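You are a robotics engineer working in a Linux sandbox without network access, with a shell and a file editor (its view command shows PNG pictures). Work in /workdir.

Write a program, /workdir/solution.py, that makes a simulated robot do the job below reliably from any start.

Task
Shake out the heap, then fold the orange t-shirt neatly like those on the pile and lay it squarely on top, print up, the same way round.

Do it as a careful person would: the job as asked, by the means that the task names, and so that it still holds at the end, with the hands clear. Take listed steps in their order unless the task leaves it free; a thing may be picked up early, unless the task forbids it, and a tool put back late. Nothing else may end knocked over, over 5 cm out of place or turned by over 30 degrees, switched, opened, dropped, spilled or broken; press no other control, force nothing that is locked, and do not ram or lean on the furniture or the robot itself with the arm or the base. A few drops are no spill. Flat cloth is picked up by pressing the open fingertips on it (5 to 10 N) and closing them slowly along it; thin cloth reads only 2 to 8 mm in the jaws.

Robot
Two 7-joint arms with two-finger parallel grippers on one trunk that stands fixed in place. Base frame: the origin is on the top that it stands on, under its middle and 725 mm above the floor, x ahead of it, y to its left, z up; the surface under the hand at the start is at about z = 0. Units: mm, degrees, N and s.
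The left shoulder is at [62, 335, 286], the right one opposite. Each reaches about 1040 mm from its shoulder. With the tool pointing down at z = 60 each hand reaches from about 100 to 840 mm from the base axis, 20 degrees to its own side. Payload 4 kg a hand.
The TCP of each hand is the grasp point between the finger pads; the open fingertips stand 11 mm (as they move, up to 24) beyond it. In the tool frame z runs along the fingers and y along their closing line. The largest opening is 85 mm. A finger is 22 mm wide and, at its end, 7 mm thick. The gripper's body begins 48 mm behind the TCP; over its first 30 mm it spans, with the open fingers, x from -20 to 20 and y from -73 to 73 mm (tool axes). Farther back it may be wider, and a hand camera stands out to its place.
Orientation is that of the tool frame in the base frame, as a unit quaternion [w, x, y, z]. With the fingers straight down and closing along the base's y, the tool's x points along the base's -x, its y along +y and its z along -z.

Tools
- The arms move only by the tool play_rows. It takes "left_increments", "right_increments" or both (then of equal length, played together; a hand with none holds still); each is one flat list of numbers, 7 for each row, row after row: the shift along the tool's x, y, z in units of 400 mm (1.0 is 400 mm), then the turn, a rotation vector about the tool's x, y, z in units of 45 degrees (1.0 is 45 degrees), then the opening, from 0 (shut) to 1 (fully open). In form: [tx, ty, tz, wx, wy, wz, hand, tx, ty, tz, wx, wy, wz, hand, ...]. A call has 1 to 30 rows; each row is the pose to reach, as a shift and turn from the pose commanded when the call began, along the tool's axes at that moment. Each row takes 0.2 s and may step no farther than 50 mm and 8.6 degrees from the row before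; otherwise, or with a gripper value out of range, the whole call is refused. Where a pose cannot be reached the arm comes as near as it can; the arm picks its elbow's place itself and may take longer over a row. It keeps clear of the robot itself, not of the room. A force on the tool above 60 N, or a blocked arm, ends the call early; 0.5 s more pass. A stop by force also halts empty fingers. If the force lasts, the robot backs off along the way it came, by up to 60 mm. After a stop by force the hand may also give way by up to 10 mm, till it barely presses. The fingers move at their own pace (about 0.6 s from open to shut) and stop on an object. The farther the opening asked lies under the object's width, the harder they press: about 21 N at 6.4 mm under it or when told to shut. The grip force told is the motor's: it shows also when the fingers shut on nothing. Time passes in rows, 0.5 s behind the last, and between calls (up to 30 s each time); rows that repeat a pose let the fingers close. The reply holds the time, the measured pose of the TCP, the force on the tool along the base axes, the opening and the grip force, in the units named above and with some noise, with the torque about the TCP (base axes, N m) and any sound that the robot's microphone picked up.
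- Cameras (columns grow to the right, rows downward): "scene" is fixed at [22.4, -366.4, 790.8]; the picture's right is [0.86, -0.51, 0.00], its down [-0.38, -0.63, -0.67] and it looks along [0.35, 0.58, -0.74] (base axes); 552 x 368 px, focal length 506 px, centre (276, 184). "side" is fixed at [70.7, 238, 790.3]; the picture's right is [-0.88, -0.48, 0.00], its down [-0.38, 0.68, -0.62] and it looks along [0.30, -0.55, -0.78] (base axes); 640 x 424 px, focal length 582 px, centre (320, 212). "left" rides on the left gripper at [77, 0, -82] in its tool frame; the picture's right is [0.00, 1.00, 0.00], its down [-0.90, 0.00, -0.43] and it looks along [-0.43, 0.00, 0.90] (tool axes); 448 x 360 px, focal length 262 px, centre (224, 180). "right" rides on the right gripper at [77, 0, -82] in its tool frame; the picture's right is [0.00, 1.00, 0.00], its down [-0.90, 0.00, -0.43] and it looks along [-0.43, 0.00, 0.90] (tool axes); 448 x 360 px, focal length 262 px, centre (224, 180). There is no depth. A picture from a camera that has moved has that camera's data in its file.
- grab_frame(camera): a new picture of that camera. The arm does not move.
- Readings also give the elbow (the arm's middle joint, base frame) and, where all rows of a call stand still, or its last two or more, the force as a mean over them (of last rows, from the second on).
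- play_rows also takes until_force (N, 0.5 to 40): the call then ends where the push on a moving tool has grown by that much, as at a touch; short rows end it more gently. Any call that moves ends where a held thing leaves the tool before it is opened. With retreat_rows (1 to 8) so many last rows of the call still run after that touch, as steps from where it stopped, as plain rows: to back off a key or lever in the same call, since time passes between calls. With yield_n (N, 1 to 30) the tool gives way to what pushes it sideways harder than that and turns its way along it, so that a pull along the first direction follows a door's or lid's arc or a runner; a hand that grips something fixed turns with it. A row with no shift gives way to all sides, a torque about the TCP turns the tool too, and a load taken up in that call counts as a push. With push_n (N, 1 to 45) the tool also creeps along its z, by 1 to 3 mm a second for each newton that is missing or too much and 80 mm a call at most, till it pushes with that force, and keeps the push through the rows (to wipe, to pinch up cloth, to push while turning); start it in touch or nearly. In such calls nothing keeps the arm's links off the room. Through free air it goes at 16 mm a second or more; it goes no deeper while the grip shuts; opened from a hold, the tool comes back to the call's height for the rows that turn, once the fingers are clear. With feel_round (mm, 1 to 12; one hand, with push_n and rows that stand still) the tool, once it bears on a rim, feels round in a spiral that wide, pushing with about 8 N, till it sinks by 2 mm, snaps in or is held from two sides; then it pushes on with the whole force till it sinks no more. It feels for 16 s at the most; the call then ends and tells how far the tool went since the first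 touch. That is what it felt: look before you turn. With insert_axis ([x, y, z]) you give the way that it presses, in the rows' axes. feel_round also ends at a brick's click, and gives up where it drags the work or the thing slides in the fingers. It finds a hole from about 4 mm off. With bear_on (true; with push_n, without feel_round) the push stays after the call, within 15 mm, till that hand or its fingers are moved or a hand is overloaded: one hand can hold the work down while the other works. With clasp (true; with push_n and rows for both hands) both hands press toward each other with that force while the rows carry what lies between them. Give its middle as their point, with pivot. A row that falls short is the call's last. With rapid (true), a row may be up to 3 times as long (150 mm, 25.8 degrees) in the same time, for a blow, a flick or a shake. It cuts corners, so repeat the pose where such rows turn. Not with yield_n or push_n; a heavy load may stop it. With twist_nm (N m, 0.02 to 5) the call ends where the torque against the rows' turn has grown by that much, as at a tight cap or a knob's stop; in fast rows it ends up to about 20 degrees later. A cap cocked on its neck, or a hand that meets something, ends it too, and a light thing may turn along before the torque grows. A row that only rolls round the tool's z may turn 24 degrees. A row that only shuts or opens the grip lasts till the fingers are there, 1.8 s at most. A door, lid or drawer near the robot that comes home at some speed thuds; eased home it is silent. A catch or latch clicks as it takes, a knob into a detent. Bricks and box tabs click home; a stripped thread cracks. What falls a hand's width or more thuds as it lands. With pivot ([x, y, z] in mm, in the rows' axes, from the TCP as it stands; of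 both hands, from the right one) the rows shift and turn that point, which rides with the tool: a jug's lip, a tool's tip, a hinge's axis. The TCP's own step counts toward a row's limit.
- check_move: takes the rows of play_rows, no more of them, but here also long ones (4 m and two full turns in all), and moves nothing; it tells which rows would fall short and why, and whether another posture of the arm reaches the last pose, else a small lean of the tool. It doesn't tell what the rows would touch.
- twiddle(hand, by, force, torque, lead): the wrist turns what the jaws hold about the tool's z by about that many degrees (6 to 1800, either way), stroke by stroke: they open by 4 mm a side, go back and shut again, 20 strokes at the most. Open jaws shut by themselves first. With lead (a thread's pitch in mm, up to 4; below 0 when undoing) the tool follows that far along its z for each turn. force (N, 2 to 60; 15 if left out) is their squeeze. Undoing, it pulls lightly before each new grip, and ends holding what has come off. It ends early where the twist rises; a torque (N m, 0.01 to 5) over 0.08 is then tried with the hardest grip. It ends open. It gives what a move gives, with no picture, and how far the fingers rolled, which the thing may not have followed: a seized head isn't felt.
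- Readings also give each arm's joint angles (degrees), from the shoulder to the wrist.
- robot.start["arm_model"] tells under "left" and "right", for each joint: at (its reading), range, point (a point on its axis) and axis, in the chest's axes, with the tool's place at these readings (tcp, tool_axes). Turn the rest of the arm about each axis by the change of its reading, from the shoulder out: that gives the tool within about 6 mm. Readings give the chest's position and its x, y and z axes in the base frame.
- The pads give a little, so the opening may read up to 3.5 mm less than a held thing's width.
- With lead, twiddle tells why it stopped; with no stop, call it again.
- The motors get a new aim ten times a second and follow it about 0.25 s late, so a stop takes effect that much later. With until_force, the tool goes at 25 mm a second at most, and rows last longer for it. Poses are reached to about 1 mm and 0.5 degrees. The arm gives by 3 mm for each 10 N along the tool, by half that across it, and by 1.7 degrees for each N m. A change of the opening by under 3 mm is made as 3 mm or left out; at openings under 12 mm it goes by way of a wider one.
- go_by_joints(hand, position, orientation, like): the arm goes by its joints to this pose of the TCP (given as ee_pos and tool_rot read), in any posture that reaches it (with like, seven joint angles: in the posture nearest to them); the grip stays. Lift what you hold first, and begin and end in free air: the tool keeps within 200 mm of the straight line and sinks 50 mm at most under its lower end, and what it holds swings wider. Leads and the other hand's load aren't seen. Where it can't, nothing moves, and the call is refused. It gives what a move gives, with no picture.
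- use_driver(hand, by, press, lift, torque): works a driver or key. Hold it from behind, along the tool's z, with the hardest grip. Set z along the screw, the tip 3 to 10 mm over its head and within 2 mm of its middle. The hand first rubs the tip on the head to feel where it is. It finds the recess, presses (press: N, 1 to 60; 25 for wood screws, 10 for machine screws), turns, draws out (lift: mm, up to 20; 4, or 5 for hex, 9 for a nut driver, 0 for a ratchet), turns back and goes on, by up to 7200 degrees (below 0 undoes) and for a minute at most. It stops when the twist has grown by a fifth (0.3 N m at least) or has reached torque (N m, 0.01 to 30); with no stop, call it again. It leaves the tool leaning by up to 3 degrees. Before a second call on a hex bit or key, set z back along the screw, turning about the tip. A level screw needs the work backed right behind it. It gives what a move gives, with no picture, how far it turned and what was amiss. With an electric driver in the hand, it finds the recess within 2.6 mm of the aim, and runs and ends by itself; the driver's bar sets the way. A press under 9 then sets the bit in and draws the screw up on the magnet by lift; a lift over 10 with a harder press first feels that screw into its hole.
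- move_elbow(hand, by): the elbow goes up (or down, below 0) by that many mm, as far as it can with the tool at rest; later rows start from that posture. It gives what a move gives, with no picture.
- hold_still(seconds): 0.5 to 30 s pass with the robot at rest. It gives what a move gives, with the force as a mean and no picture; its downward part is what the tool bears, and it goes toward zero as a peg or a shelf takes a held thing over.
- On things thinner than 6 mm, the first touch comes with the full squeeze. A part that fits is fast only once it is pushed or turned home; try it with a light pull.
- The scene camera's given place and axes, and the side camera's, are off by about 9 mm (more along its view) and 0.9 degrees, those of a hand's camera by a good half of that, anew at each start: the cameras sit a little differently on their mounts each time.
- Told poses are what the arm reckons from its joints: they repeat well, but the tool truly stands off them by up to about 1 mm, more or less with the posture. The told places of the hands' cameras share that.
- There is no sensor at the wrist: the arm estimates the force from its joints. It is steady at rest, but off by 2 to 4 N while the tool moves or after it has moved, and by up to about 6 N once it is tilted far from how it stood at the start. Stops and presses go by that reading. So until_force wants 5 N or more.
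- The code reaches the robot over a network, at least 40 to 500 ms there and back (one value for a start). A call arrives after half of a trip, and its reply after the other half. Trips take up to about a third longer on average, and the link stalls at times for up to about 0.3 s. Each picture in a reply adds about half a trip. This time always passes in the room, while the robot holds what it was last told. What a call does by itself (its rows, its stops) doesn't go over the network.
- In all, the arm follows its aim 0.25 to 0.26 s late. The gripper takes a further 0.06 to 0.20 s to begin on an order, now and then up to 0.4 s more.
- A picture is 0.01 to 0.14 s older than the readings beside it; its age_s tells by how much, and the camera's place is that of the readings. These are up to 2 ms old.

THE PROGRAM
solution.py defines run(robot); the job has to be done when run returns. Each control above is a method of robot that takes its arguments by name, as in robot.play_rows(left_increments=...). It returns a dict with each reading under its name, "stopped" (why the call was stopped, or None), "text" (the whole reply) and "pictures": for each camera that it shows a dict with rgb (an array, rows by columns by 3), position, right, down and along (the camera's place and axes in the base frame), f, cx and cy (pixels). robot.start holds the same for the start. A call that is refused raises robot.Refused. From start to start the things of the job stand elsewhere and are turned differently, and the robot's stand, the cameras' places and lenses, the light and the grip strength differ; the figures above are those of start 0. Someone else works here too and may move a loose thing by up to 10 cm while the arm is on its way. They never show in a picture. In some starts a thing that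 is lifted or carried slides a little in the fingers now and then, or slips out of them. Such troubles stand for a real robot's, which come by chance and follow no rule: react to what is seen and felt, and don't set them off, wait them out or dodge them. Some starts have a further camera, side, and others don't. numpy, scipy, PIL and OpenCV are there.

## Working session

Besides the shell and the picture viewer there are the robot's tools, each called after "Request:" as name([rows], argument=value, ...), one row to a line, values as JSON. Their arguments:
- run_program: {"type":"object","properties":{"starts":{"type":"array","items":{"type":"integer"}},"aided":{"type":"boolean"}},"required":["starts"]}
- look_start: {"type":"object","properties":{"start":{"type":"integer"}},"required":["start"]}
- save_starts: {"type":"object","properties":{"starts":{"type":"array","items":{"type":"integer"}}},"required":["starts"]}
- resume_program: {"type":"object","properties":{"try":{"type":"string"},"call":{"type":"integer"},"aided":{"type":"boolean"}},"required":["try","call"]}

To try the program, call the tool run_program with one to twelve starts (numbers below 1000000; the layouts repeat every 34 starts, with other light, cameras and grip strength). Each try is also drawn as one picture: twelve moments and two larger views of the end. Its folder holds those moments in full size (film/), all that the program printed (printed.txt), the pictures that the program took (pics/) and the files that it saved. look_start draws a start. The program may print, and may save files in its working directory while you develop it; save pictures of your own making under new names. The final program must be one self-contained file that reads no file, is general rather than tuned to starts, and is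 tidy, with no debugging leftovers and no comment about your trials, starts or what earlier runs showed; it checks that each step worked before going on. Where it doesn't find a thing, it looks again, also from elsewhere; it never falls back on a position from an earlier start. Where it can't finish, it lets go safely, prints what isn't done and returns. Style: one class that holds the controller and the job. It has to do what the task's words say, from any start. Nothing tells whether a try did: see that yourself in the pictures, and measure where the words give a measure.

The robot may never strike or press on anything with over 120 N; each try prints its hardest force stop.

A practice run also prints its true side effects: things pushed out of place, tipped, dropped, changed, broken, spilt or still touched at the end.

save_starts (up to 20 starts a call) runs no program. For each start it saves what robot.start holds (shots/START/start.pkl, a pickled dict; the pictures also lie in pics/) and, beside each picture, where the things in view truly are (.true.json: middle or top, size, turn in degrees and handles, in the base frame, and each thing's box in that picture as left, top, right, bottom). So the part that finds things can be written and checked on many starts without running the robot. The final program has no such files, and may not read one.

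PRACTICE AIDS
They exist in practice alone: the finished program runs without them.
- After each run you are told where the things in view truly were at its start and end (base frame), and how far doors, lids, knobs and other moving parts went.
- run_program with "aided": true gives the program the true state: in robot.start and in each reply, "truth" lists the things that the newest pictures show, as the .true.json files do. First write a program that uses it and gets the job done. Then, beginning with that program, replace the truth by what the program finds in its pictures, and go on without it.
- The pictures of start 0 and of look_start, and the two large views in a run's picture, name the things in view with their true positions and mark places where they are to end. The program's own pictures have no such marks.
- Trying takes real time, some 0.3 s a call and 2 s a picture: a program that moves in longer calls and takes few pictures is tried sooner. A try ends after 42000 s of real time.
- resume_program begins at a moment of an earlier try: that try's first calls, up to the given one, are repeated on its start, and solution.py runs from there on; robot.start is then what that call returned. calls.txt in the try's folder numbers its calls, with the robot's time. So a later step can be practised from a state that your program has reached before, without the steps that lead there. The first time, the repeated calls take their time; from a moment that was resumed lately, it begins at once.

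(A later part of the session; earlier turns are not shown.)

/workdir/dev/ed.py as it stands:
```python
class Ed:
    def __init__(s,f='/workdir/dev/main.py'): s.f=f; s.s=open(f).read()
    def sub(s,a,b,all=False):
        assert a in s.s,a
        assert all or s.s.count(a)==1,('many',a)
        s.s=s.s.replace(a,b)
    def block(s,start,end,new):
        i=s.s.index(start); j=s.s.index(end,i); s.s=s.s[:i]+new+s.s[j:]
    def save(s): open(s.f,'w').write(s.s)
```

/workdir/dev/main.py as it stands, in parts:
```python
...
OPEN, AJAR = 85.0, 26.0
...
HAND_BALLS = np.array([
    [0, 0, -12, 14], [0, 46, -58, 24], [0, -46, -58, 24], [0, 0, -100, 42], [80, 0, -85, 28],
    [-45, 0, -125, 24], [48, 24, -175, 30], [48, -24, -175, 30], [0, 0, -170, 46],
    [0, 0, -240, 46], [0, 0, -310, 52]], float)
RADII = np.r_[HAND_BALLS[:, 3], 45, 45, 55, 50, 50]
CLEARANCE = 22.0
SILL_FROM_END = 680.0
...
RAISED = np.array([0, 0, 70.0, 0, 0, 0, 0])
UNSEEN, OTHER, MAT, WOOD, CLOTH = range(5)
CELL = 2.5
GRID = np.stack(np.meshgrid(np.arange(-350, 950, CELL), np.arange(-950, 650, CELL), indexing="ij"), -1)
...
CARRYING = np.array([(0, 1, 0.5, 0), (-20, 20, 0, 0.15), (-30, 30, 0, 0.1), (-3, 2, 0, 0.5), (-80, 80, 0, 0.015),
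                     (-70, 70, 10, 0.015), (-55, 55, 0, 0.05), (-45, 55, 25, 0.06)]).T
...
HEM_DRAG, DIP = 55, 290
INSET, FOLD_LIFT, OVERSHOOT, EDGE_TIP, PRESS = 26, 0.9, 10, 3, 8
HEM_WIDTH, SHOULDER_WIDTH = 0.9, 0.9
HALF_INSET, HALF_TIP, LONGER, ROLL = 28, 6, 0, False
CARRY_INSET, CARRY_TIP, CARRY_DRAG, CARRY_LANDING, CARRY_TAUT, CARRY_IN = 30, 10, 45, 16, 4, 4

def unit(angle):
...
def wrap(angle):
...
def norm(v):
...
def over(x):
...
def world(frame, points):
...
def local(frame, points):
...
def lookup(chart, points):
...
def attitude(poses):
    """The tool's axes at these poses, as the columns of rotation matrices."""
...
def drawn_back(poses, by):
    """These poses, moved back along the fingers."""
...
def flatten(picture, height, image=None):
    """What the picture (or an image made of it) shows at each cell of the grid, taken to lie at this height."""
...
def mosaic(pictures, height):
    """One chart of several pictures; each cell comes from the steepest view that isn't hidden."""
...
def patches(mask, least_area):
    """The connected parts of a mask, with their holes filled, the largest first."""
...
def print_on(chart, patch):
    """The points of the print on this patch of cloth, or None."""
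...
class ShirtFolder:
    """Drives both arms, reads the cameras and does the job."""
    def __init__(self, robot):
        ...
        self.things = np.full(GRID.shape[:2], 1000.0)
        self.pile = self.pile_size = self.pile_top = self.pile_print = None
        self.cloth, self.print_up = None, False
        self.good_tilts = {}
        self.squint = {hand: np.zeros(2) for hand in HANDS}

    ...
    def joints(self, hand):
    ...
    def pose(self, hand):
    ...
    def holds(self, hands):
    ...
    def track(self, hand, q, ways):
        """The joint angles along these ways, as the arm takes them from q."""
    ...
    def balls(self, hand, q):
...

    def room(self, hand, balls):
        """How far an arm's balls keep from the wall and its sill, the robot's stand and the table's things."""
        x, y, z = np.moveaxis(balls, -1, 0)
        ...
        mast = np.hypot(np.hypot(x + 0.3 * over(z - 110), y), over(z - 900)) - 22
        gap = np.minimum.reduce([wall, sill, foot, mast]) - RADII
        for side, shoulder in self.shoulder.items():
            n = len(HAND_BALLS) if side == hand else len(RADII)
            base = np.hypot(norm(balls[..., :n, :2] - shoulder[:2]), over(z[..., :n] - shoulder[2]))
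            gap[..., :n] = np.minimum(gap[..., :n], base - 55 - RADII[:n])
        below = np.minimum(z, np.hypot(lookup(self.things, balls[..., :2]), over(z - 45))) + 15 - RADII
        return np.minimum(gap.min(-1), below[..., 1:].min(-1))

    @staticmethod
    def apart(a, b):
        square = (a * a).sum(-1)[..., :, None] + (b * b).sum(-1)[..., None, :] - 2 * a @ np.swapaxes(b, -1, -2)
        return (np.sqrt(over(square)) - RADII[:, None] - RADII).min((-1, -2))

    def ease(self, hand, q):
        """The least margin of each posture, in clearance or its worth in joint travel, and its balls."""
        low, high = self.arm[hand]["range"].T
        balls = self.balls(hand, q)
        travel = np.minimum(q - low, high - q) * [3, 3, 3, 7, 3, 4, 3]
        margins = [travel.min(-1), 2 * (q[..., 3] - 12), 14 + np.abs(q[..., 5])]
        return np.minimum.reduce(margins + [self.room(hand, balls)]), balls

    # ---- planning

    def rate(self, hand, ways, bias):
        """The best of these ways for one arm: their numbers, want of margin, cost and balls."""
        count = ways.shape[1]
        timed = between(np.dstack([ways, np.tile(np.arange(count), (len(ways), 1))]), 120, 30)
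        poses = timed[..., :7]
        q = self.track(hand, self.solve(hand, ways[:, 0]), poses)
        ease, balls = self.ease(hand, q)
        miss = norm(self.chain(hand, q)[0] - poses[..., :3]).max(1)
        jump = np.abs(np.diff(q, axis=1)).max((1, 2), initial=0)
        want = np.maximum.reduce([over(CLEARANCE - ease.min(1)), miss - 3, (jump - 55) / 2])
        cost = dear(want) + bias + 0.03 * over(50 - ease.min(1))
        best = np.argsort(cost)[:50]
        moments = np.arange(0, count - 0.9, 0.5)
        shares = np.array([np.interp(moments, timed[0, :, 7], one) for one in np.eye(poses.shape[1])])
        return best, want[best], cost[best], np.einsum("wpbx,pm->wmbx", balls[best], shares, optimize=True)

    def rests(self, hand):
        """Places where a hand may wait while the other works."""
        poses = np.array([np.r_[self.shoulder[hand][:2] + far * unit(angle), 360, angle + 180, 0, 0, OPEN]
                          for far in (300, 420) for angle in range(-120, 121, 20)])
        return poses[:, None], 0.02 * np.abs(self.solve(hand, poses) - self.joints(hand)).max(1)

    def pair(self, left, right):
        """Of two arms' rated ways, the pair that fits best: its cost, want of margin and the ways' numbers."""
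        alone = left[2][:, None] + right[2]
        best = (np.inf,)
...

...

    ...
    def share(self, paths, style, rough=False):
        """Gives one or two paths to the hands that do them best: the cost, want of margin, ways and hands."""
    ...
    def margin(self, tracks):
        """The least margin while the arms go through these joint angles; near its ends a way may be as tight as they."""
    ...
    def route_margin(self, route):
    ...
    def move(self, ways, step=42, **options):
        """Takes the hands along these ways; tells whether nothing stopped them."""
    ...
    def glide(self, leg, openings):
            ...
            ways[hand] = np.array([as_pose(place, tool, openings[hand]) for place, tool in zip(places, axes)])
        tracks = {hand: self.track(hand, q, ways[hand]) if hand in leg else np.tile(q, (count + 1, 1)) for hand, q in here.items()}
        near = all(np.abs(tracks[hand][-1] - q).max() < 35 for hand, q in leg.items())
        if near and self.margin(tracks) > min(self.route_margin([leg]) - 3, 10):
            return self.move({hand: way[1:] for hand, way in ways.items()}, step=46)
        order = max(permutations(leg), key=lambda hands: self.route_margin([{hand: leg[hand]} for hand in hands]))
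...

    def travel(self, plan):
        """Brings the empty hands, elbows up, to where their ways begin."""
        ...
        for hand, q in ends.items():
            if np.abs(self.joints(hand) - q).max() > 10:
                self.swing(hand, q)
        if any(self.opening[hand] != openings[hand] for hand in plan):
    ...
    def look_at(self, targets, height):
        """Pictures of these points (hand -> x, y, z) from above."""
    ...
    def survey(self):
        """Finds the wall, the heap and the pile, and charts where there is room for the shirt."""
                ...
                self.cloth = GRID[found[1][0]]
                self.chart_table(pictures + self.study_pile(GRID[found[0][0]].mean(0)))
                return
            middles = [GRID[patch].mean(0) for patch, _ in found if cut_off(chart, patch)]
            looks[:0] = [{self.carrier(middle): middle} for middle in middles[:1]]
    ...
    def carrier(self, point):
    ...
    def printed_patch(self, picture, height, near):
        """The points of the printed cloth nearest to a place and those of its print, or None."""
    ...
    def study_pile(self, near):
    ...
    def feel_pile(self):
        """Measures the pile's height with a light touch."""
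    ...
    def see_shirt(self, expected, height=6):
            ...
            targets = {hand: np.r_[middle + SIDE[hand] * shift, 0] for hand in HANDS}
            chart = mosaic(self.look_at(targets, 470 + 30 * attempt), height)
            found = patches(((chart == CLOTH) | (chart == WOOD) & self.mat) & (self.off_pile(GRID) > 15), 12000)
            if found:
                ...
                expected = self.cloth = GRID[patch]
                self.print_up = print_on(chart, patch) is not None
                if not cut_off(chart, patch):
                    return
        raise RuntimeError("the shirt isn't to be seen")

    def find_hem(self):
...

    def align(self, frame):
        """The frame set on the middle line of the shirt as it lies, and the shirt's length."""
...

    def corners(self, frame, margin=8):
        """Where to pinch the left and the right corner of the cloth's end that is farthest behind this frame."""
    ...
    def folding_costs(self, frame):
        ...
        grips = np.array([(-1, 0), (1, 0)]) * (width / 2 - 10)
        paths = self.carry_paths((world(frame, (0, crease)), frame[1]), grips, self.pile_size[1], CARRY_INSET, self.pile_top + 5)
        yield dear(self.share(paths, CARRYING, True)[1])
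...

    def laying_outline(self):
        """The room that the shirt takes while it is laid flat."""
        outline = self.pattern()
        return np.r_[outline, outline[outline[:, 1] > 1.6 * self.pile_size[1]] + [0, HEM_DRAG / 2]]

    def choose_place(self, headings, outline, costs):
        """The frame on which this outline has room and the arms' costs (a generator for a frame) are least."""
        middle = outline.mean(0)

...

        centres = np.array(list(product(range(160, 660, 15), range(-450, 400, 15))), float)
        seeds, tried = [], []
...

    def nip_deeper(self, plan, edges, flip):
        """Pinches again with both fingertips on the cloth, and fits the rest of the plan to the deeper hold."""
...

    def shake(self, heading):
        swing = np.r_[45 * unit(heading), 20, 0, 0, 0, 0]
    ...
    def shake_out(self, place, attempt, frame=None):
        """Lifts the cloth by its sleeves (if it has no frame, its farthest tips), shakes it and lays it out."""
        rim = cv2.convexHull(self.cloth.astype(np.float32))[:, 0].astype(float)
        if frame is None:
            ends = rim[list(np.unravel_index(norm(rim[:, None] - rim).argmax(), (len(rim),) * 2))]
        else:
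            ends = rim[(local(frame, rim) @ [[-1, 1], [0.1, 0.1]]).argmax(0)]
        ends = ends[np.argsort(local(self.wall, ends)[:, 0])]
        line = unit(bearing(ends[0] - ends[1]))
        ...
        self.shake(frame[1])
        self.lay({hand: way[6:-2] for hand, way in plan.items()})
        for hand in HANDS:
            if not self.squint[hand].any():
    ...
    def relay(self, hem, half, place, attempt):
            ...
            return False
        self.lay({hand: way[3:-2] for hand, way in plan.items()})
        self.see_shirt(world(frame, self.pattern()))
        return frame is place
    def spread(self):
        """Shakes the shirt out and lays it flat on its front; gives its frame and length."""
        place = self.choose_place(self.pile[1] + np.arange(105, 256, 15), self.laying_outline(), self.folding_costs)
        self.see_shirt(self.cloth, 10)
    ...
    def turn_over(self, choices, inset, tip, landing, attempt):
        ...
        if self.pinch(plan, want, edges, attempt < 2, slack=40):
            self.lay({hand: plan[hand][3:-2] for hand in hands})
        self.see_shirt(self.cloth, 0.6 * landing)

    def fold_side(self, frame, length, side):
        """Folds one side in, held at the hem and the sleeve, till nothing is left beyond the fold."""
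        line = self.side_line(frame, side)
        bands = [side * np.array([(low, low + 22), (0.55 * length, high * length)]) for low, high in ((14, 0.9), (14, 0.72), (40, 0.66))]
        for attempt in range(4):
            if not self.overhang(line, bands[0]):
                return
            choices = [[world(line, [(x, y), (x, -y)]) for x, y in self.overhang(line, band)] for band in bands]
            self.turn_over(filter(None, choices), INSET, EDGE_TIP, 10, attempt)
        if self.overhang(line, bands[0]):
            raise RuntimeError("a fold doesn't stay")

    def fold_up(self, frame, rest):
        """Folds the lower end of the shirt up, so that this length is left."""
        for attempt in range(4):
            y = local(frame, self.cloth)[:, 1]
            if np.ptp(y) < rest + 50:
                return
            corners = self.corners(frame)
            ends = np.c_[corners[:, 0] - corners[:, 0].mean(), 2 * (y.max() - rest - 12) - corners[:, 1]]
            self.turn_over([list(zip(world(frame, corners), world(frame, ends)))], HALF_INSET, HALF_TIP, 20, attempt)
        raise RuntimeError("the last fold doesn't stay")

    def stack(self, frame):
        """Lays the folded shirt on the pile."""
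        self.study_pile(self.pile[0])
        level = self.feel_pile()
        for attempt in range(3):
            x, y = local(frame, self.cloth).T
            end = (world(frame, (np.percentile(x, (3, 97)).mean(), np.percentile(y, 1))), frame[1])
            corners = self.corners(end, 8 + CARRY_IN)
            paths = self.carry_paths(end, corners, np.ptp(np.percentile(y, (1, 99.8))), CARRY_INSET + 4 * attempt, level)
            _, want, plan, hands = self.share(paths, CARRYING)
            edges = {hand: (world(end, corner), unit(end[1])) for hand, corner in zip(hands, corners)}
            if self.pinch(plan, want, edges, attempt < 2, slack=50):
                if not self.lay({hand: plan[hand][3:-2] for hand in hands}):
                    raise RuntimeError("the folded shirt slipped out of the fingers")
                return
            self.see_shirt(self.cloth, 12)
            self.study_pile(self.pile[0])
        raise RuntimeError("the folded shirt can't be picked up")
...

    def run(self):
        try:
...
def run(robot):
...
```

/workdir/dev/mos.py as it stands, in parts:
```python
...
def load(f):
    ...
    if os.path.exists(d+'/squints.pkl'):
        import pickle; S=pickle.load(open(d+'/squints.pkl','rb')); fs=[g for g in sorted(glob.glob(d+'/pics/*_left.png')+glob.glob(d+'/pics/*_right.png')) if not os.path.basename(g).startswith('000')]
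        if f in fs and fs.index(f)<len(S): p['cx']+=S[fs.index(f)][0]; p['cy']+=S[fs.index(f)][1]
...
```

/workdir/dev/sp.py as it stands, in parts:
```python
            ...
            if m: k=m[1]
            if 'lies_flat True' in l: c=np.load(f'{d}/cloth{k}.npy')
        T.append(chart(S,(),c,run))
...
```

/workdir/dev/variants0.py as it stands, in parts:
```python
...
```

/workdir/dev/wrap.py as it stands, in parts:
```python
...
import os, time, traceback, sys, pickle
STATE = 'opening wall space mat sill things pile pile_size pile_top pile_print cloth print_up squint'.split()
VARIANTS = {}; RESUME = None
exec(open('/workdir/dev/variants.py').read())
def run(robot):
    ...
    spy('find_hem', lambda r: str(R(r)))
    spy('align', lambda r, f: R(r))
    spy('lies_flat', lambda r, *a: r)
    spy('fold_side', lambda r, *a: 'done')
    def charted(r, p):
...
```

```bash
cd /workdir; cat > /tmp/e.py <<'E'
import sys; sys.path.insert(0,'/workdir/dev')
from ed import Ed
e=Ed()
e.sub("""HEM_WIDTH, SHOULDER_WIDTH = 0.9, 0.9
HALF_INSET, HALF_TIP, LONGER, ROLL = 28, 6, 0, False
CARRY_INSET, CARRY_TIP, CARRY_DRAG, CARRY_LANDING, CARRY_TAUT, CARRY_IN = 30, 10, 45, 16, 4, 4""",
"""HEM_WIDTH, SHOULDER_WIDTH = 0.92, 0.92
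HALF_INSET, HALF_TIP, LONGER = 28, 6, 6
CARRY_INSET, CARRY_TIP, CARRY_DRAG, CARRY_LANDING, CARRY_TAUT, CARRY_IN = 30, 10, 55, 16, 3, 4""")
# ---- the arms' model
e.sub('''    def room(self, hand, balls):
        """How far an arm's balls keep from the wall and its sill, the robot's stand and the table's things."""''',
'''    def room(self, hand, balls, sway):
        """How far an arm's balls keep from the wall and its sill, the robot's stand and the table's things."""''')
e.sub('''        gap = np.minimum.reduce([wall, sill, foot, mast]) - RADII
        for side, shoulder in self.shoulder.items():
            n = len(HAND_BALLS) if side == hand else len(RADII)
            base = np.hypot(norm(balls[..., :n, :2] - shoulder[:2]), over(z[..., :n] - shoulder[2]))
            gap[..., :n] = np.minimum(gap[..., :n], base - 55 - RADII[:n])
''','''        gap = np.minimum.reduce([wall - sway[..., None] * ELBOW_SHARE, sill, foot, mast]) - RADII
        for side, shoulder in self.shoulder.items():
            n = len(HAND_BALLS) if side == hand else len(RADII)
            column = np.hypot(norm(balls[..., :n, :2] - shoulder[:2]), over(z[..., :n] - shoulder[2])) - 55
            gap[..., :n] = np.minimum(gap[..., :n], np.minimum(column, norm(balls[..., :n, :] - shoulder) - 78) - RADII[:n])
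''')
e.sub('''        return np.minimum.reduce(margins + [self.room(hand, balls)]), balls''',
'''        # The elbow's place is the less certain, the farther it has swung out and the straighter the wrist is.
        sway = 2 * np.abs(q[..., 2]) + 3 * over(35 - np.abs(q[..., 5]))
        return np.minimum.reduce(margins + [self.room(hand, balls, sway)]), balls''')
e.sub('''RADII = np.r_[HAND_BALLS[:, 3], 45, 45, 55, 50, 50]
''','''RADII = np.r_[HAND_BALLS[:, 3], 45, 50, 64, 52, 52]
ELBOW_SHARE = np.r_[np.zeros(len(HAND_BALLS)), 1, 2, 3, 2, 1] / 3
''')
e.sub('''        tracks = {hand: self.track(hand, q, ways[hand]) if hand in leg else np.tile(q, (count + 1, 1)) for hand, q in here.items()}
        near = all(np.abs(tracks[hand][-1] - q).max() < 35 for hand, q in leg.items())
        if near and self.margin(tracks) > min(self.route_margin([leg]) - 3, 10):
''','''        tracks = {hand: np.tile(q, (count + 2, 1)) for hand, q in here.items()}
        tracks.update({hand: np.vstack([self.track(hand, here[hand], ways[hand]), q]) for hand, q in leg.items()})
        near = all(np.abs(track[-1] - track[-2]).max() < 35 for track in tracks.values())
        if near and self.margin(tracks) > min(self.route_margin([leg]) - 3, 15):
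''')
e.sub('''            if np.abs(self.joints(hand) - q).max() > 10:
''','''            if (np.abs(self.joints(hand) - q) > [5, 5, 5, 5, 12, 12, 12]).any():
''')
# ---- the pile is felt in the survey
e.sub('''                self.chart_table(pictures + self.study_pile(GRID[found[0][0]].mean(0)))
''','''                self.chart_table(pictures + self.study_pile(GRID[found[0][0]].mean(0)))
                self.pile_height = self.feel_pile()
''')
e.sub("self.pile = self.pile_size = self.pile_top = self.pile_print = None","self.pile = self.pile_size = self.pile_top = self.pile_height = self.pile_print = None")
e.sub("CARRY_INSET, self.pile_top + 5)","CARRY_INSET, self.pile_height)")
# ---- clutter
e.sub("        self.cloth, self.print_up = None, False\n","        self.cloth, self.clutter, self.print_up = None, None, False\n")
e.sub('''            chart = mosaic(self.look_at(targets, 470 + 30 * attempt), height)
''','''            pictures = self.look_at(targets, 470 + 30 * attempt)
            chart = mosaic(pictures, height)
''')
e.sub('''                self.print_up = print_on(chart, patch) is not None
''','''                self.print_up = print_on(chart, patch) is not None
                foreign = np.all([flatten(picture, height) == OTHER for picture in pictures], 0) & ~patch
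                foreign = np.any([self.off_pile(GRID) < 20] + patches(foreign, 1500), 0)
                self.clutter = CELL * ndimage.distance_transform_edt(~foreign)
''')
# ---- the middle line
e.block('    def align(self, frame):','    def corners(self','''    def collar_middle(self, frame):
        """The point halfway between the collar's two tips, which stand out above the shoulders."""
        x, y = local(frame, self.cloth).T
        middles, half = np.arange(-45, 46, CELL), 0.28 * self.pile_size[0]
        heights = np.array([np.mean([y[np.abs(x - at - tip) < 4].max(initial=0) for tip in (-half, half)]) for at in middles])
        return middles[heights > heights.max() - 1.5].mean(), heights.max()

    def align(self, frame, folded=False):
        """The frame set on the middle line of the shirt as it lies, and the shirt's length."""
        y = local(frame, self.cloth)[:, 1]
        levels = y.min() + np.ptp(y) * np.linspace(0.12, 0.8 if folded else 0.5, 8)
        middles = list(zip(self.sections(frame, levels).mean(1), levels)) + ([] if folded else [self.collar_middle(frame)] * 4)
        slope, offset = np.polyfit(*np.transpose(middles)[::-1], 1)
        frame = (world(frame, [offset, 0]), frame[1] - np.degrees(np.arctan(slope)))
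        frame = (world(frame, [0, np.median(self.lower_edge(frame, (-0.3, -0.15, 0.15, 0.3)))]), frame[1])
        return frame, np.percentile(local(frame, self.cloth)[:, 1], 99.95)

    def lower_edge(self, frame, places):
        """Where the shirt begins in y at these places, which are in widths of the folded one."""
        x, y = local(frame, self.cloth).T
        return np.array([y[np.abs(x - at * self.pile_size[0]) < 8].min(initial=100) for at in places])

    def collar_shows(self, frame, length):
        return np.ptp(self.sections(frame, [length - 12])) < 1.15 * self.pile_size[0]

    def lies_flat(self, frame, length, slack):
        """Tells whether the shirt has its full length and width, and a straight hem."""
        cuts = self.sections(frame, length * np.array([0.1, 0.2, 0.3, 0.4, 0.47, 0.72, 0.79])) / self.pile_size[0]
        hem = self.lower_edge(frame, np.linspace(-0.65, 0.65, 7))
        wide = np.abs(cuts).min() > 0.74 - slack / 400 and np.abs(cuts[:5]).max() < 0.95 + slack / 200
        straight = np.ptp(hem - np.linspace(hem[0], hem[-1], 7)) < 20 + slack / 2 and abs(hem[0] - hem[-1]) < 34 + slack
        return wide and straight and length > 1.77 * self.pile_size[1] - slack

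    def is_oblong(self):
        """Tells whether the shirt fills a rectangle about as wide as the pile."""
        size = np.sort(cv2.minAreaRect(self.cloth.astype(np.float32))[1]) + CELL
        return 0.8 < size[0] / self.pile_size[0] < 1.22 and len(self.cloth) * CELL ** 2 > 0.8 * size.prod()

''')
# ---- room for the fingers
e.block('    def laying_outline(self):','    def choose_place','''    def laying_outline(self):
        """The room that the shirt takes while it is laid flat, and the fingers beside it while it is folded."""
        outline = self.pattern()
        collar, hem = outline[:, 1] > 1.6 * self.pile_size[1], (outline[:, 1] == 0) & (np.abs(outline[:, 0]) < 0.55 * self.pile_size[0])
        sides = outline[(np.abs(outline[:, 0]) > 0.8 * self.pile_size[0]) & (outline[:, 1] < 45)]
        return np.r_[outline, outline[collar] + [0, HEM_DRAG / 2], outline[hem] - [0, 24], sides + np.sign(sides) * [22, 0]]

''')
e.sub("range(160, 660, 15), range(-450, 400, 15)","range(130, 660, 15), range(-450, 400, 15)")
e.sub("self.choose_place(self.pile[1] + np.arange(105, 256, 15), self.laying_outline(), self.folding_costs)","self.choose_place(self.pile[1] + np.arange(90, 271, 15), self.laying_outline(), self.folding_costs)")
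# ---- pinching and laying
e.block('    def nip_deeper(self','    def shake(self','''    @staticmethod
    def deepen(way, inward, flip):
        """Changes a way, so that both fingertips come down on the cloth and its edge still lands in the same place."""
        closing = attitude(way[2:])[:, :2, 1]
        closing *= np.sign(closing[0] @ inward) * (-1 if flip else 1)
        way[3:, :2] += 18 * np.linspace(0, 1.2, len(closing)).clip(0, 1)[1:, None] * closing[1:]
        way[:3, :2] += 18 * inward
        way[:3, 4:6] -= (way[2, 4:6] @ inward) * inward
        way[:3, 6] = 36

    def pinch(self, plan, want, edges, check, slack=28, slide=True, flip=True):
        """Pinches the cloth at these edges (hand -> point, way in); tells whether all hands hold it, else they let go."""
        if want > CLEARANCE + 5:
            raise RuntimeError("the cloth lies out of the arms' reach")
        for hand, (edge, inward) in edges.items():
            if slide and lookup(self.clutter, edge - 12 * inward) < 14:
                self.deepen(plan[hand], inward, flip)
        self.travel(plan)
        arrived = self.move({hand: plan[hand][1:2] for hand in edges})
        if arrived and (not check or all(self.edge_is_there(hand, *edges[hand], slack) for hand in edges)):
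            if self.move({hand: [drawn_back(plan[hand][2], by) for by in (22, 8, 0)] for hand in edges}) and self.nip(edges, slide):
                missed = {hand: edge for hand, edge in edges.items() if self.now[hand + "_grip_width"] < 1.35}
                if (not missed or self.nip_deeper(plan, missed, flip)) and self.holds(edges):
                    return True
        self.let_go(edges)
        return False

    def nip_deeper(self, plan, edges, flip):
        """Pinches once more, farther in."""
        ways = {}
        for hand, (_, inward) in edges.items():
            self.deepen(plan[hand], inward, flip)
            ways[hand] = [drawn_back(self.pose(hand), 25)] + [drawn_back(plan[hand][2], by) for by in (25, 25, 8, 0)]
        return self.move(ways) and self.nip(edges, False)

    def let_go(self, hands):
        """Opens the fingers and draws the hands back and up."""
        ways = {}
        for hand in hands:
            here = np.r_[self.pose(hand)[:6], max(self.opening[hand], AJAR)]
            ways[hand] = [here, drawn_back(here, 40), drawn_back(here, 40) + RAISED]
        self.move(ways)

    def lay(self, ways, first=3, turn_back=False):
        """Carries the cloth along these ways and lets it go; tells whether nothing slipped or stopped the hands.

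        After a slip they go on, unless they are to turn back; after any other stop they go back the way they came.
        """
        done = self.move({hand: way[first:-2] for hand, way in ways.items()}, 34)
        if not done:
            reached = 2 + sum(norm(way[2:-2, :3] - self.pose(hand)[:3]) for hand, way in ways.items()).argmin()
            onward = "left the tool" in self.now["stopped"] and not turn_back
            rest = {hand: way[min(reached + 1, len(way) - 3):-2] if onward else np.array(way[max(reached - 1, 2):1:-1])
                    for hand, way in ways.items()}
            for way in rest.values():
                way[:, 6] = 0
                way[-1, 2] += 6
            self.move(rest, 34)
        done = done and self.holds(ways)
        self.let_go(ways)
        return done

''')
e.sub("        self.lay({hand: way[6:-2] for hand, way in plan.items()})\n","        self.lay(plan, 6)\n")
e.sub("        self.lay({hand: way[3:-2] for hand, way in plan.items()})\n","        self.lay(plan)\n")
e.sub("            self.lay({hand: plan[hand][3:-2] for hand in hands})\n        self.see","            self.lay({hand: plan[hand] for hand in hands})\n        self.see")
e.sub('''        if frame is None:
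            ends = rim[list(np.unravel_index(norm(rim[:, None] - rim).argmax(), (len(rim),) * 2))]
        else:
            ends = rim[(local(frame, rim) @ [[-1, 1], [0.1, 0.1]]).argmax(0)]
''','''        if frame is not None:
            ends = rim[(local(frame, rim) @ [[-1, 1], [0.1, 0.1]]).argmax(0)]
        elif len(self.cloth) * CELL ** 2 < 1.3 * self.pile_size.prod() or attempt % 3 == 2:
            ends = rim[list(np.unravel_index(norm(rim[:, None] - rim).argmax(), (len(rim),) * 2))]
        else:
            tips = cv2.approxPolyDP(rim.astype(np.float32), 22, True)[:, 0].astype(float)
            ends = np.roll(tips, 1 - norm(tips - np.roll(tips, 1, 0)).argmax(), 0)[:2]
''')
e.sub('"""Lifts the cloth by its sleeves (if it has no frame, its farthest tips), shakes it and lays it out."""','"""Lifts the cloth by its sleeves (if it has no frame, by two far tips), shakes it and lays it out."""')
e.block('    def fold_side(self','    def run(self):','''    def fold_side(self, frame, length, side):
        """Folds one side in, held at the hem and the sleeve; tells whether nothing is left beyond the fold."""
        line, hem = self.side_line(frame, side), min(self.lower_edge(frame, [0.72 * side])[0], 25)
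        bands = [side * np.array([(hem + low, hem + low + 22), (0.55 * length, high * length)])
                 for low, high in ((10, 0.9), (10, 0.72), (36, 0.66))]
        for attempt in range(4):
            if not self.overhang(line, bands[0]):
                break
            choices = [[world(line, [(x, y), (x, -y)]) for x, y in self.overhang(line, band)] for band in bands]
            self.turn_over(filter(None, choices), INSET, EDGE_TIP, 10, attempt)
        return not self.overhang(line, bands[0])

    def fold_up(self, frame):
        """Folds the lower end of the shirt up, so that the pile's length is left; tells whether it stays so."""
        rest = self.pile_size[1] + LONGER
        for attempt in range(5):
            y = local(frame, self.cloth)[:, 1]
            if np.ptp(y) < rest + 50 or attempt == 4:
                return np.ptp(y) < rest + 50
            corners = self.corners(frame)
            ends = np.c_[corners[:, 0] - corners[:, 0].mean(), 2 * (y.max() - rest - 12) - corners[:, 1]]
            self.turn_over([list(zip(world(frame, corners), world(frame, ends)))], HALF_INSET, HALF_TIP, 20, attempt)

    def stack(self, frame):
        """Lays the folded shirt on the pile; tells whether it got there, or came undone."""
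        for attempt in range(4):
            x, y = local(frame, self.cloth).T
            length = np.ptp(np.percentile(y, (1, 99.8)))
            if not self.is_oblong() or abs(length - self.pile_size[1]) > 40:
                return False
            self.study_pile(self.pile[0])
            end = (world(frame, (np.percentile(x, (3, 97)).mean(), np.percentile(y, 1))), frame[1])
            corners = self.corners(end, 8 + CARRY_IN)
            _, want, plan, hands = self.share(self.carry_paths(end, corners, length, CARRY_INSET + 2 * attempt, self.pile_height), CARRYING)
            edges = {hand: (world(end, corner), unit(end[1])) for hand, corner in zip(hands, corners)}
            if self.pinch(plan, want, edges, attempt < 2, slack=50) and self.lay(plan, turn_back=True):
                return True
            self.see_shirt(self.cloth, 12)
        return False

    def inspect(self):
        """Checks that the shirt lies print up within the pile's edges."""
        picture, = self.look_at({self.carrier(self.pile[0]): np.r_[self.pile[0], self.pile_top]}, 380)
        seen = self.printed_patch(picture, self.pile_top + 20, self.pile[0])
        if seen is None or np.percentile(self.off_pile(seen[0]), 99.8) > 25:
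            raise RuntimeError("the shirt doesn't lie squarely on the pile")

    def work(self):
        self.survey()
        for _ in range(3):
            frame, length = self.spread()
            if all(self.fold_side(frame, length, side) for side in (-1, 1)) and self.is_oblong():
                frame, _ = self.align(frame, folded=True)
                if self.fold_up(frame) and self.stack(frame):
                    return self.inspect()
        raise RuntimeError("its folds don't stay")

''')
e.save()
w=Ed('/workdir/dev/wrap.py')
w.sub("STATE = 'opening wall space mat sill things pile pile_size pile_top pile_print cloth print_up squint'","STATE = 'opening wall space mat sill things clutter pile pile_size pile_top pile_height pile_print cloth print_up squint'")
w.sub("spy('align', lambda r, f: R(r))","spy('align', lambda r, f, **k: [[R(r[0][0]), round(float(r[0][1]), 1)], R(r[1])])\n    spy('is_oblong', lambda r: None if r else 'NO')\n    spy('deepen', lambda r, *a: '')")
w.sub("spy('fold_side', lambda r, *a: 'done')","spy('fold_side', lambda r, *a: r)")
w.save()
E
python3 /tmp/e.py && cp dev/variants0.py dev/variants.py && cat dev/main.py dev/wrap.py > solution.py; cat dev/why.py
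cat > /tmp/al.py <<'E'
import sys,re,glob,json,numpy as np,pickle
sys.path.insert(0,'/workdir/dev')
from main import *
class Rb: start=pickle.load(open('shots/0/start.pkl','rb'))
j=ShirtFolder(Rb); j.pile_size=np.array([188.,228]); E=[]
for d in sorted(glob.glob('runs/01[235]_start*')):
    for l in open(d+'/log.txt'):
        m=re.search(r'see_shirt #(\d+).*neck(\[.*?\])',l)
        if m: j.cloth=np.load(f'{d}/cloth{m[1]}.npy').astype(float); neck=np.array(json.loads(m[2]))[:2]
        if 'lies_flat' in l:
            f,L=j.align(j.find_hem()[0]); E.append(local(f,neck)[0])
            print(d[5:],l.split()[-1],'->',[bool(j.lies_flat(f,L,s)) for s in (6,12)],j.collar_shows(f,L),round(L),'neck',round(E[-1]),j.lower_edge(f,np.linspace(-.65,.65,7)).round().astype(int),np.abs(j.sections(f,L*np.array([.1,.47,.72,.79]))).round().astype(int).ravel())
print(np.std(E),np.mean(E))
E
python3 /tmp/al.py
```

```text
import sys; sys.path.insert(0,'/workdir/dev')
from main import *
import main, mock2
def parts(job,hand,q):
    balls=job.balls(hand,q); x,y,z=np.moveaxis(balls,-1,0); along,wall=np.moveaxis(-local(job.wall,balls[...,:2]),-1,0)
    P={'wall':wall-RADII,'sill':np.sqrt(over(wall-62)**2+over(np.abs(z-185)-20)**2+over(job.sill-along)**2)-RADII,
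       'foot':np.sqrt(over(np.abs(x+25)-65)**2+y**2+over(z-100)**2)-32-RADII,'mast':np.hypot(np.hypot(x+.3*over(z-110),y),over(z-900))-22-RADII}
    for side,s in job.shoulder.items():
        g=np.hypot(norm(balls[...,:2]-s[:2]),over(z-s[2]))-55-RADII
        if side==hand: g[...,11:]=999
        P['base'+side[0]]=g
    P['table']=z+15-RADII; P['things']=np.hypot(lookup(job.things,balls[...,:2]),over(z-45))+15-RADII; P['table'][...,0]=P['things'][...,0]=999
    low,high=job.arm[hand]['range'].T; P['joint']=np.minimum(q-low,high-q)*[3,3,3,7,3,4,3]; P['stretch']=2*(q[...,3:4]-12); P['wrist']=14+np.abs(q[...,5:6])
    return P
def why(job,plan):
    out=[]; B={}
    for h,w in plan.items():
        poses=between(w,120,30); q=job.track(h,job.solve(h,w[0]),poses); B[h]=job.balls(h,q)
        for k,v in parts(job,h,q).items():
            if v.min()<21:
                i,j=np.unravel_index(v.argmin(),v.shape); out.append(f'{h[0]}:{k}{j}@{norm(w[:,:3]-poses[i,:3]).argmin()}/{len(w)}={v.min():.0f}')
        m=norm(job.chain(h,q)[0]-poses[:,:3]).max(); jp=np.abs(np.diff(q,axis=0)).max(initial=0)
        if m>4: out.append(f'{h[0]}:miss{m:.0f}')
        if jp>57: out.append(f'{h[0]}:jump{jp:.0f}')
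    a=job.apart(*[job.rate(h,w[None],np.zeros(1))[3][0] for h,w in plan.items()]); t=np.arange(len(a))/2
    if a.min()<21: out.append(f'apart@{t[a.argmin()]:.1f}={a.min():.0f}')
    return ' '.join(out)
012_start10 False -> [True, True] True 422 neck 1 [-26 -18  -1   8   0   1   6] [164 167 169 166 242 182 249 191]
012_start10 True -> [False, False] True 418 neck 1 [-26 -10   1  12   0  -2  -3] [159 160 167 162 199 185 198 189]
012_start12 False -> [True, True] True 404 neck 15 [-13  -5   0   3  -3  -2   4] [167 159 161 163 233 193 236 188]
012_start12 False -> [False, True] True 401 neck -3 [-31 -10  -3   3   0   3   9] [163 160 169 165 253 194 235 191]
012_start12 False -> [True, True] True 408 neck -1 [-17  -8  -2   3  -3   1   9] [166 162 168 165 244 201 223 194]
012_start12 False -> [True, True] True 403 neck 0 [-16  -8  -2   2  -1   6   9] [166 165 168 164 218 204 217 193]
012_start12 False -> [True, True] True 405 neck -2 [-21 -11  -4   2   2   9  13] [163 164 168 163 248 194 227 188]
012_start12 False -> [True, True] True 402 neck 7 [-27 -16  -7   1   1   5  12] [166 163 165 163 234 197 229 194]
012_start17 True -> [True, True] True 428 neck 3 [-5 -4 -3 -2  3  9 10] [158 158 161 160 237 206 225 202]
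012_start26 True -> [True, True] True 424 neck 4 [ 2  1  1 -2  1 -7 -6] [166 162 164 168 182 247 185 235]
012_start27 False -> [True, True] True 410 neck 0 [-12 -12  -7  -2   9  15  21] [165 160 164 164 244 206 229 209]
012_start27 False -> [False, False] False 391 neck 84 [11  7  1  1 -1 -7 11] [200 145 155 220 167 221 175 193]
012_start27 False -> [False, False] False 386 neck 82 [ 9  5  1  0 -1 -3 19] [201 144 156 222 172 214 180 188]
012_start27 False -> [False, False] False 379 neck 84 [ 5  4 -2  0  2 -6 20] [207 141 158 222 172 204 178 182]
012_start27 False -> [False, False] True 379 neck -152 [-24 -13  22  11  -4 -14 -23] [168 179 184 169 145 159 149 142]
012_start27 False -> [False, False] True 403 neck 86 [ 12  11   5   0  -5  -9 -13] [191 144 153 257 167 222 172 199]
012_start30 True -> [True, True] True 440 neck 4 [ 5  2  1  1 -4 -5 -4] [160 159 158 162 203 203 199 201]
012_start31 False -> [True, True] True 415 neck -2 [ 7  3  2  0 -2 -1 -4] [161 158 160 164 189 233 191 248]
012_start31 False -> [True, True] True 414 neck -2 [ 7  7  4  0 -1 -3 -6] [160 159 161 164 198 235 197 247]
012_start31 False -> [True, True] True 414 neck -2 [ 7  4  3 -1 -2 -3 -5] [160 155 162 165 195 218 196 218]
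012_start31 False -> [True, True] True 411 neck -1 [ 9  4  3 -1 -3 -5 -6] [161 150 160 164 194 205 194 201]
012_start31 False -> [True, True] False 413 neck -3 [10  8  4  0 -3 -5 -7] [160 154 161 164 185 202 192 208]
012_start31 False -> [True, True] False 413 neck -4 [ 3  1  0 -1 -2  0 -3] [157 149 161 162 196 210 199 209]
012_start33 True -> [True, True] True 447 neck 7 [11  9  2 -1 -2 -4 -6] [158 155 168 168 200 249 202 225]
012_start4 False -> [True, True] True 435 neck -6 [-2  0  0  1 -5 -7 -5] [156 156 162 163 193 203 191 199]
012_start4 False -> [True, True] True 433 neck -6 [ 1 -1  0  0 -1  3  0] [159 159 163 162 240 200 238 208]
012_start4 True -> [True, True] True 431 neck -5 [6 2 0 0 0 0 0] [161 158 162 163 192 202 201 207]
012_start6 True -> [True, True] True 426 neck 1 [ 0  0  0 -1  0 -3 -3] [166 161 167 167 212 184 211 185]
012_start8 True -> [True, True] True 446 neck 3 [ 4  1 -2 -2  2  2 10] [161 158 160 162 220 237 224 224]
012_start9 True -> [True, True] True 433 neck 0 [-2 -1 -2  1  2  6  4] [162 163 165 165 232 248 242 223]
013_start10 True -> [True, True] True 425 neck 1 [-1 -2  0 -2  1  5  8] [163 161 165 166 237 237 242 219]
013_start12 True -> [True, True] True 433 neck -3 [ 3  0  1 -1  4 -4 -2] [160 163 160 159 237 171 222 173]
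013_start13 True -> [True, True] True 426 neck 12 [ 8  5  2 -1 -3 -5 -5] [150 154 161 166 199 250 214 226]
013_start17 False -> [True, True] True 433 neck 1 [20  4  1 -2 -2 -2  2] [160 158 160 164 175 182 177 179]
013_start17 False -> [True, True] True 402 neck 3 [ 16   8   4   0  -5  -5 -15] [156 161 160 166 234 243 232 231]
013_start17 True -> [True, True] True 420 neck 1 [16  6  3 -1 -2 -3 -5] [162 161 164 166 238 199 235 201]
013_start26 True -> [True, True] True 430 neck 1 [ 6  2  0 -3  0 -5 -1] [161 159 159 163 186 242 191 234]
013_start27 True -> [True, True] True 434 neck -2 [ 0 -3 -3 -2  8 16 17] [159 159 165 163 245 236 241 224]
013_start30 True -> [True, True] True 430 neck -3 [ 4  2 -1 -4  1 -2  2] [161 159 160 163 190 194 196 205]
013_start31 True -> [True, True] True 440 neck -2 [ 6  4  1  0  2 -6 -5] [161 160 161 166 238 243 232 237]
013_start33 False -> [True, True] True 439 neck -7 [ 7  6  2  2  0  1 14] [158 154 155 158 230 227 229 228]
013_start33 False -> [True, True] True 434 neck -8 [ 5  1  1  0  0 12 14] [154 154 157 156 185 199 186 212]
013_start33 False -> [True, True] True 429 neck -2 [-4 -2 -2  2  3  5 15] [157 167 168 160 206 180 209 187]
013_start33 False -> [True, True] True 429 neck -3 [ 0 -1 -1  2  2  7 10] [154 163 167 162 205 203 208 219]
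013_start4 True -> [True, True] True 431 neck -3 [ 5 -4  2 -1  0  2  7] [160 155 161 166 203 244 202 230]
013_start6 True -> [True, True] True 436 neck -2 [ 7  6  2  0 -2 -2  2] [161 158 162 167 237 241 246 243]
013_start8 True -> [True, True] True 439 neck -2 [ 2 -1 -3  2  0 -1  2] [162 158 161 163 239 238 243 233]
015_start11 True -> [True, True] True 436 neck -1 [ 5  2  4  8 -4 -7 -8] [161 160 161 164 197 248 199 240]
015_start12 True -> [True, True] True 428 neck -1 [ 6  3  2 -1 -1  1  3] [157 159 161 164 180 199 185 189]
015_start16 True -> [True, True] True 435 neck -2 [ 3  1  0 -2  1  3  4] [164 161 162 165 233 235 242 236]
015_start18 True -> [True, True] True 419 neck -3 [  2   1   0   3  -3  -9 -12] [160 156 158 162 172 216 167 202]
015_start2 True -> [True, True] True 432 neck 0 [ 2  0  1  2  1 -3  4] [159 156 160 163 233 230 244 219]
015_start20 True -> [True, True] True 431 neck -1 [ 4  1  0 -2 -2  4  8] [161 159 162 162 229 233 245 225]
015_start24 True -> [True, True] True 432 neck 0 [ 3 -1 -1  1  1  5  7] [162 160 162 164 242 237 244 227]
015_start25 True -> [True, True] True 431 neck -1 [ 8  4  0  2  0 -4 -2] [163 159 160 163 189 238 192 229]
015_start28 True -> [True, True] True 431 neck -2 [ 1 -1  0  3  2 -2 -1] [162 159 163 166 194 245 197 225]
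015_start29 True -> [True, True] True 434 neck -1 [ 4  0  0 -1  1 -1 -1] [165 159 163 168 228 244 244 237]
015_start33 True -> [True, True] True 439 neck -2 [ 6  3  0 -1 -1  7 10] [163 160 164 166 238 193 243 190]
015_start8 True -> [True, True] True 430 neck 0 [ 2  3  4  4 -4 -6 -8] [161 159 160 168 183 249 181 226]
29.60613378309134 2.713746794353479
```

```bash
cd /workdir; cat > /tmp/al.py <<'E'
import sys,re,glob,json,numpy as np,pickle,os
sys.path.insert(0,'/workdir/dev')
from main import *
from mos import load,ortho
class Rb: start=pickle.load(open('shots/0/start.pkl','rb'))
j=ShirtFolder(Rb); j.pile_size=np.array([188.,228]); T=[]
for d in sorted(glob.glob('runs/01[235]_start*')):
    fs=[f for f in sorted(glob.glob(d+'/pics/*_left.png')+glob.glob(d+'/pics/*_right.png')) if not os.path.basename(f).startswith('000')]
    for l in open(d+'/log.txt'):
        m=re.search(r'see_shirt #(\d+).*neck(\[.*?\])',l)
        if m: k=int(m[1]); j.cloth=np.load(f'{d}/cloth{k}.npy').astype(float)
        if 'lies_flat' in l:
            f,L=j.align(j.find_hem()[0]); c,h=j.collar_middle(f); x,y=local(f,j.cloth).T
            top=lambda at:y[np.abs(x-at-c)<4].max(initial=0)
            im=ortho([load(g) for g in fs[k-2:k]],world(f,(0,370)),f[1],330,180,1.5,6).copy()
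            cv2.putText(im,f"{d[6:8]}s{d.split('start')[1]} L{L:.0f} {h-top(0):.0f} {top(-53)-top(-78):.0f} {top(53)-top(78):.0f}",(3,112),0,.45,(255,255,255),1); T.append(im)
while len(T)%8: T.append(T[0]*0)
cv2.imwrite('/tmp/a.jpg',np.vstack([np.hstack(T[i:i+8]) for i in range(0,len(T),8)])[...,::-1])
E
python3 /tmp/al.py
```

```text
(no output)
```

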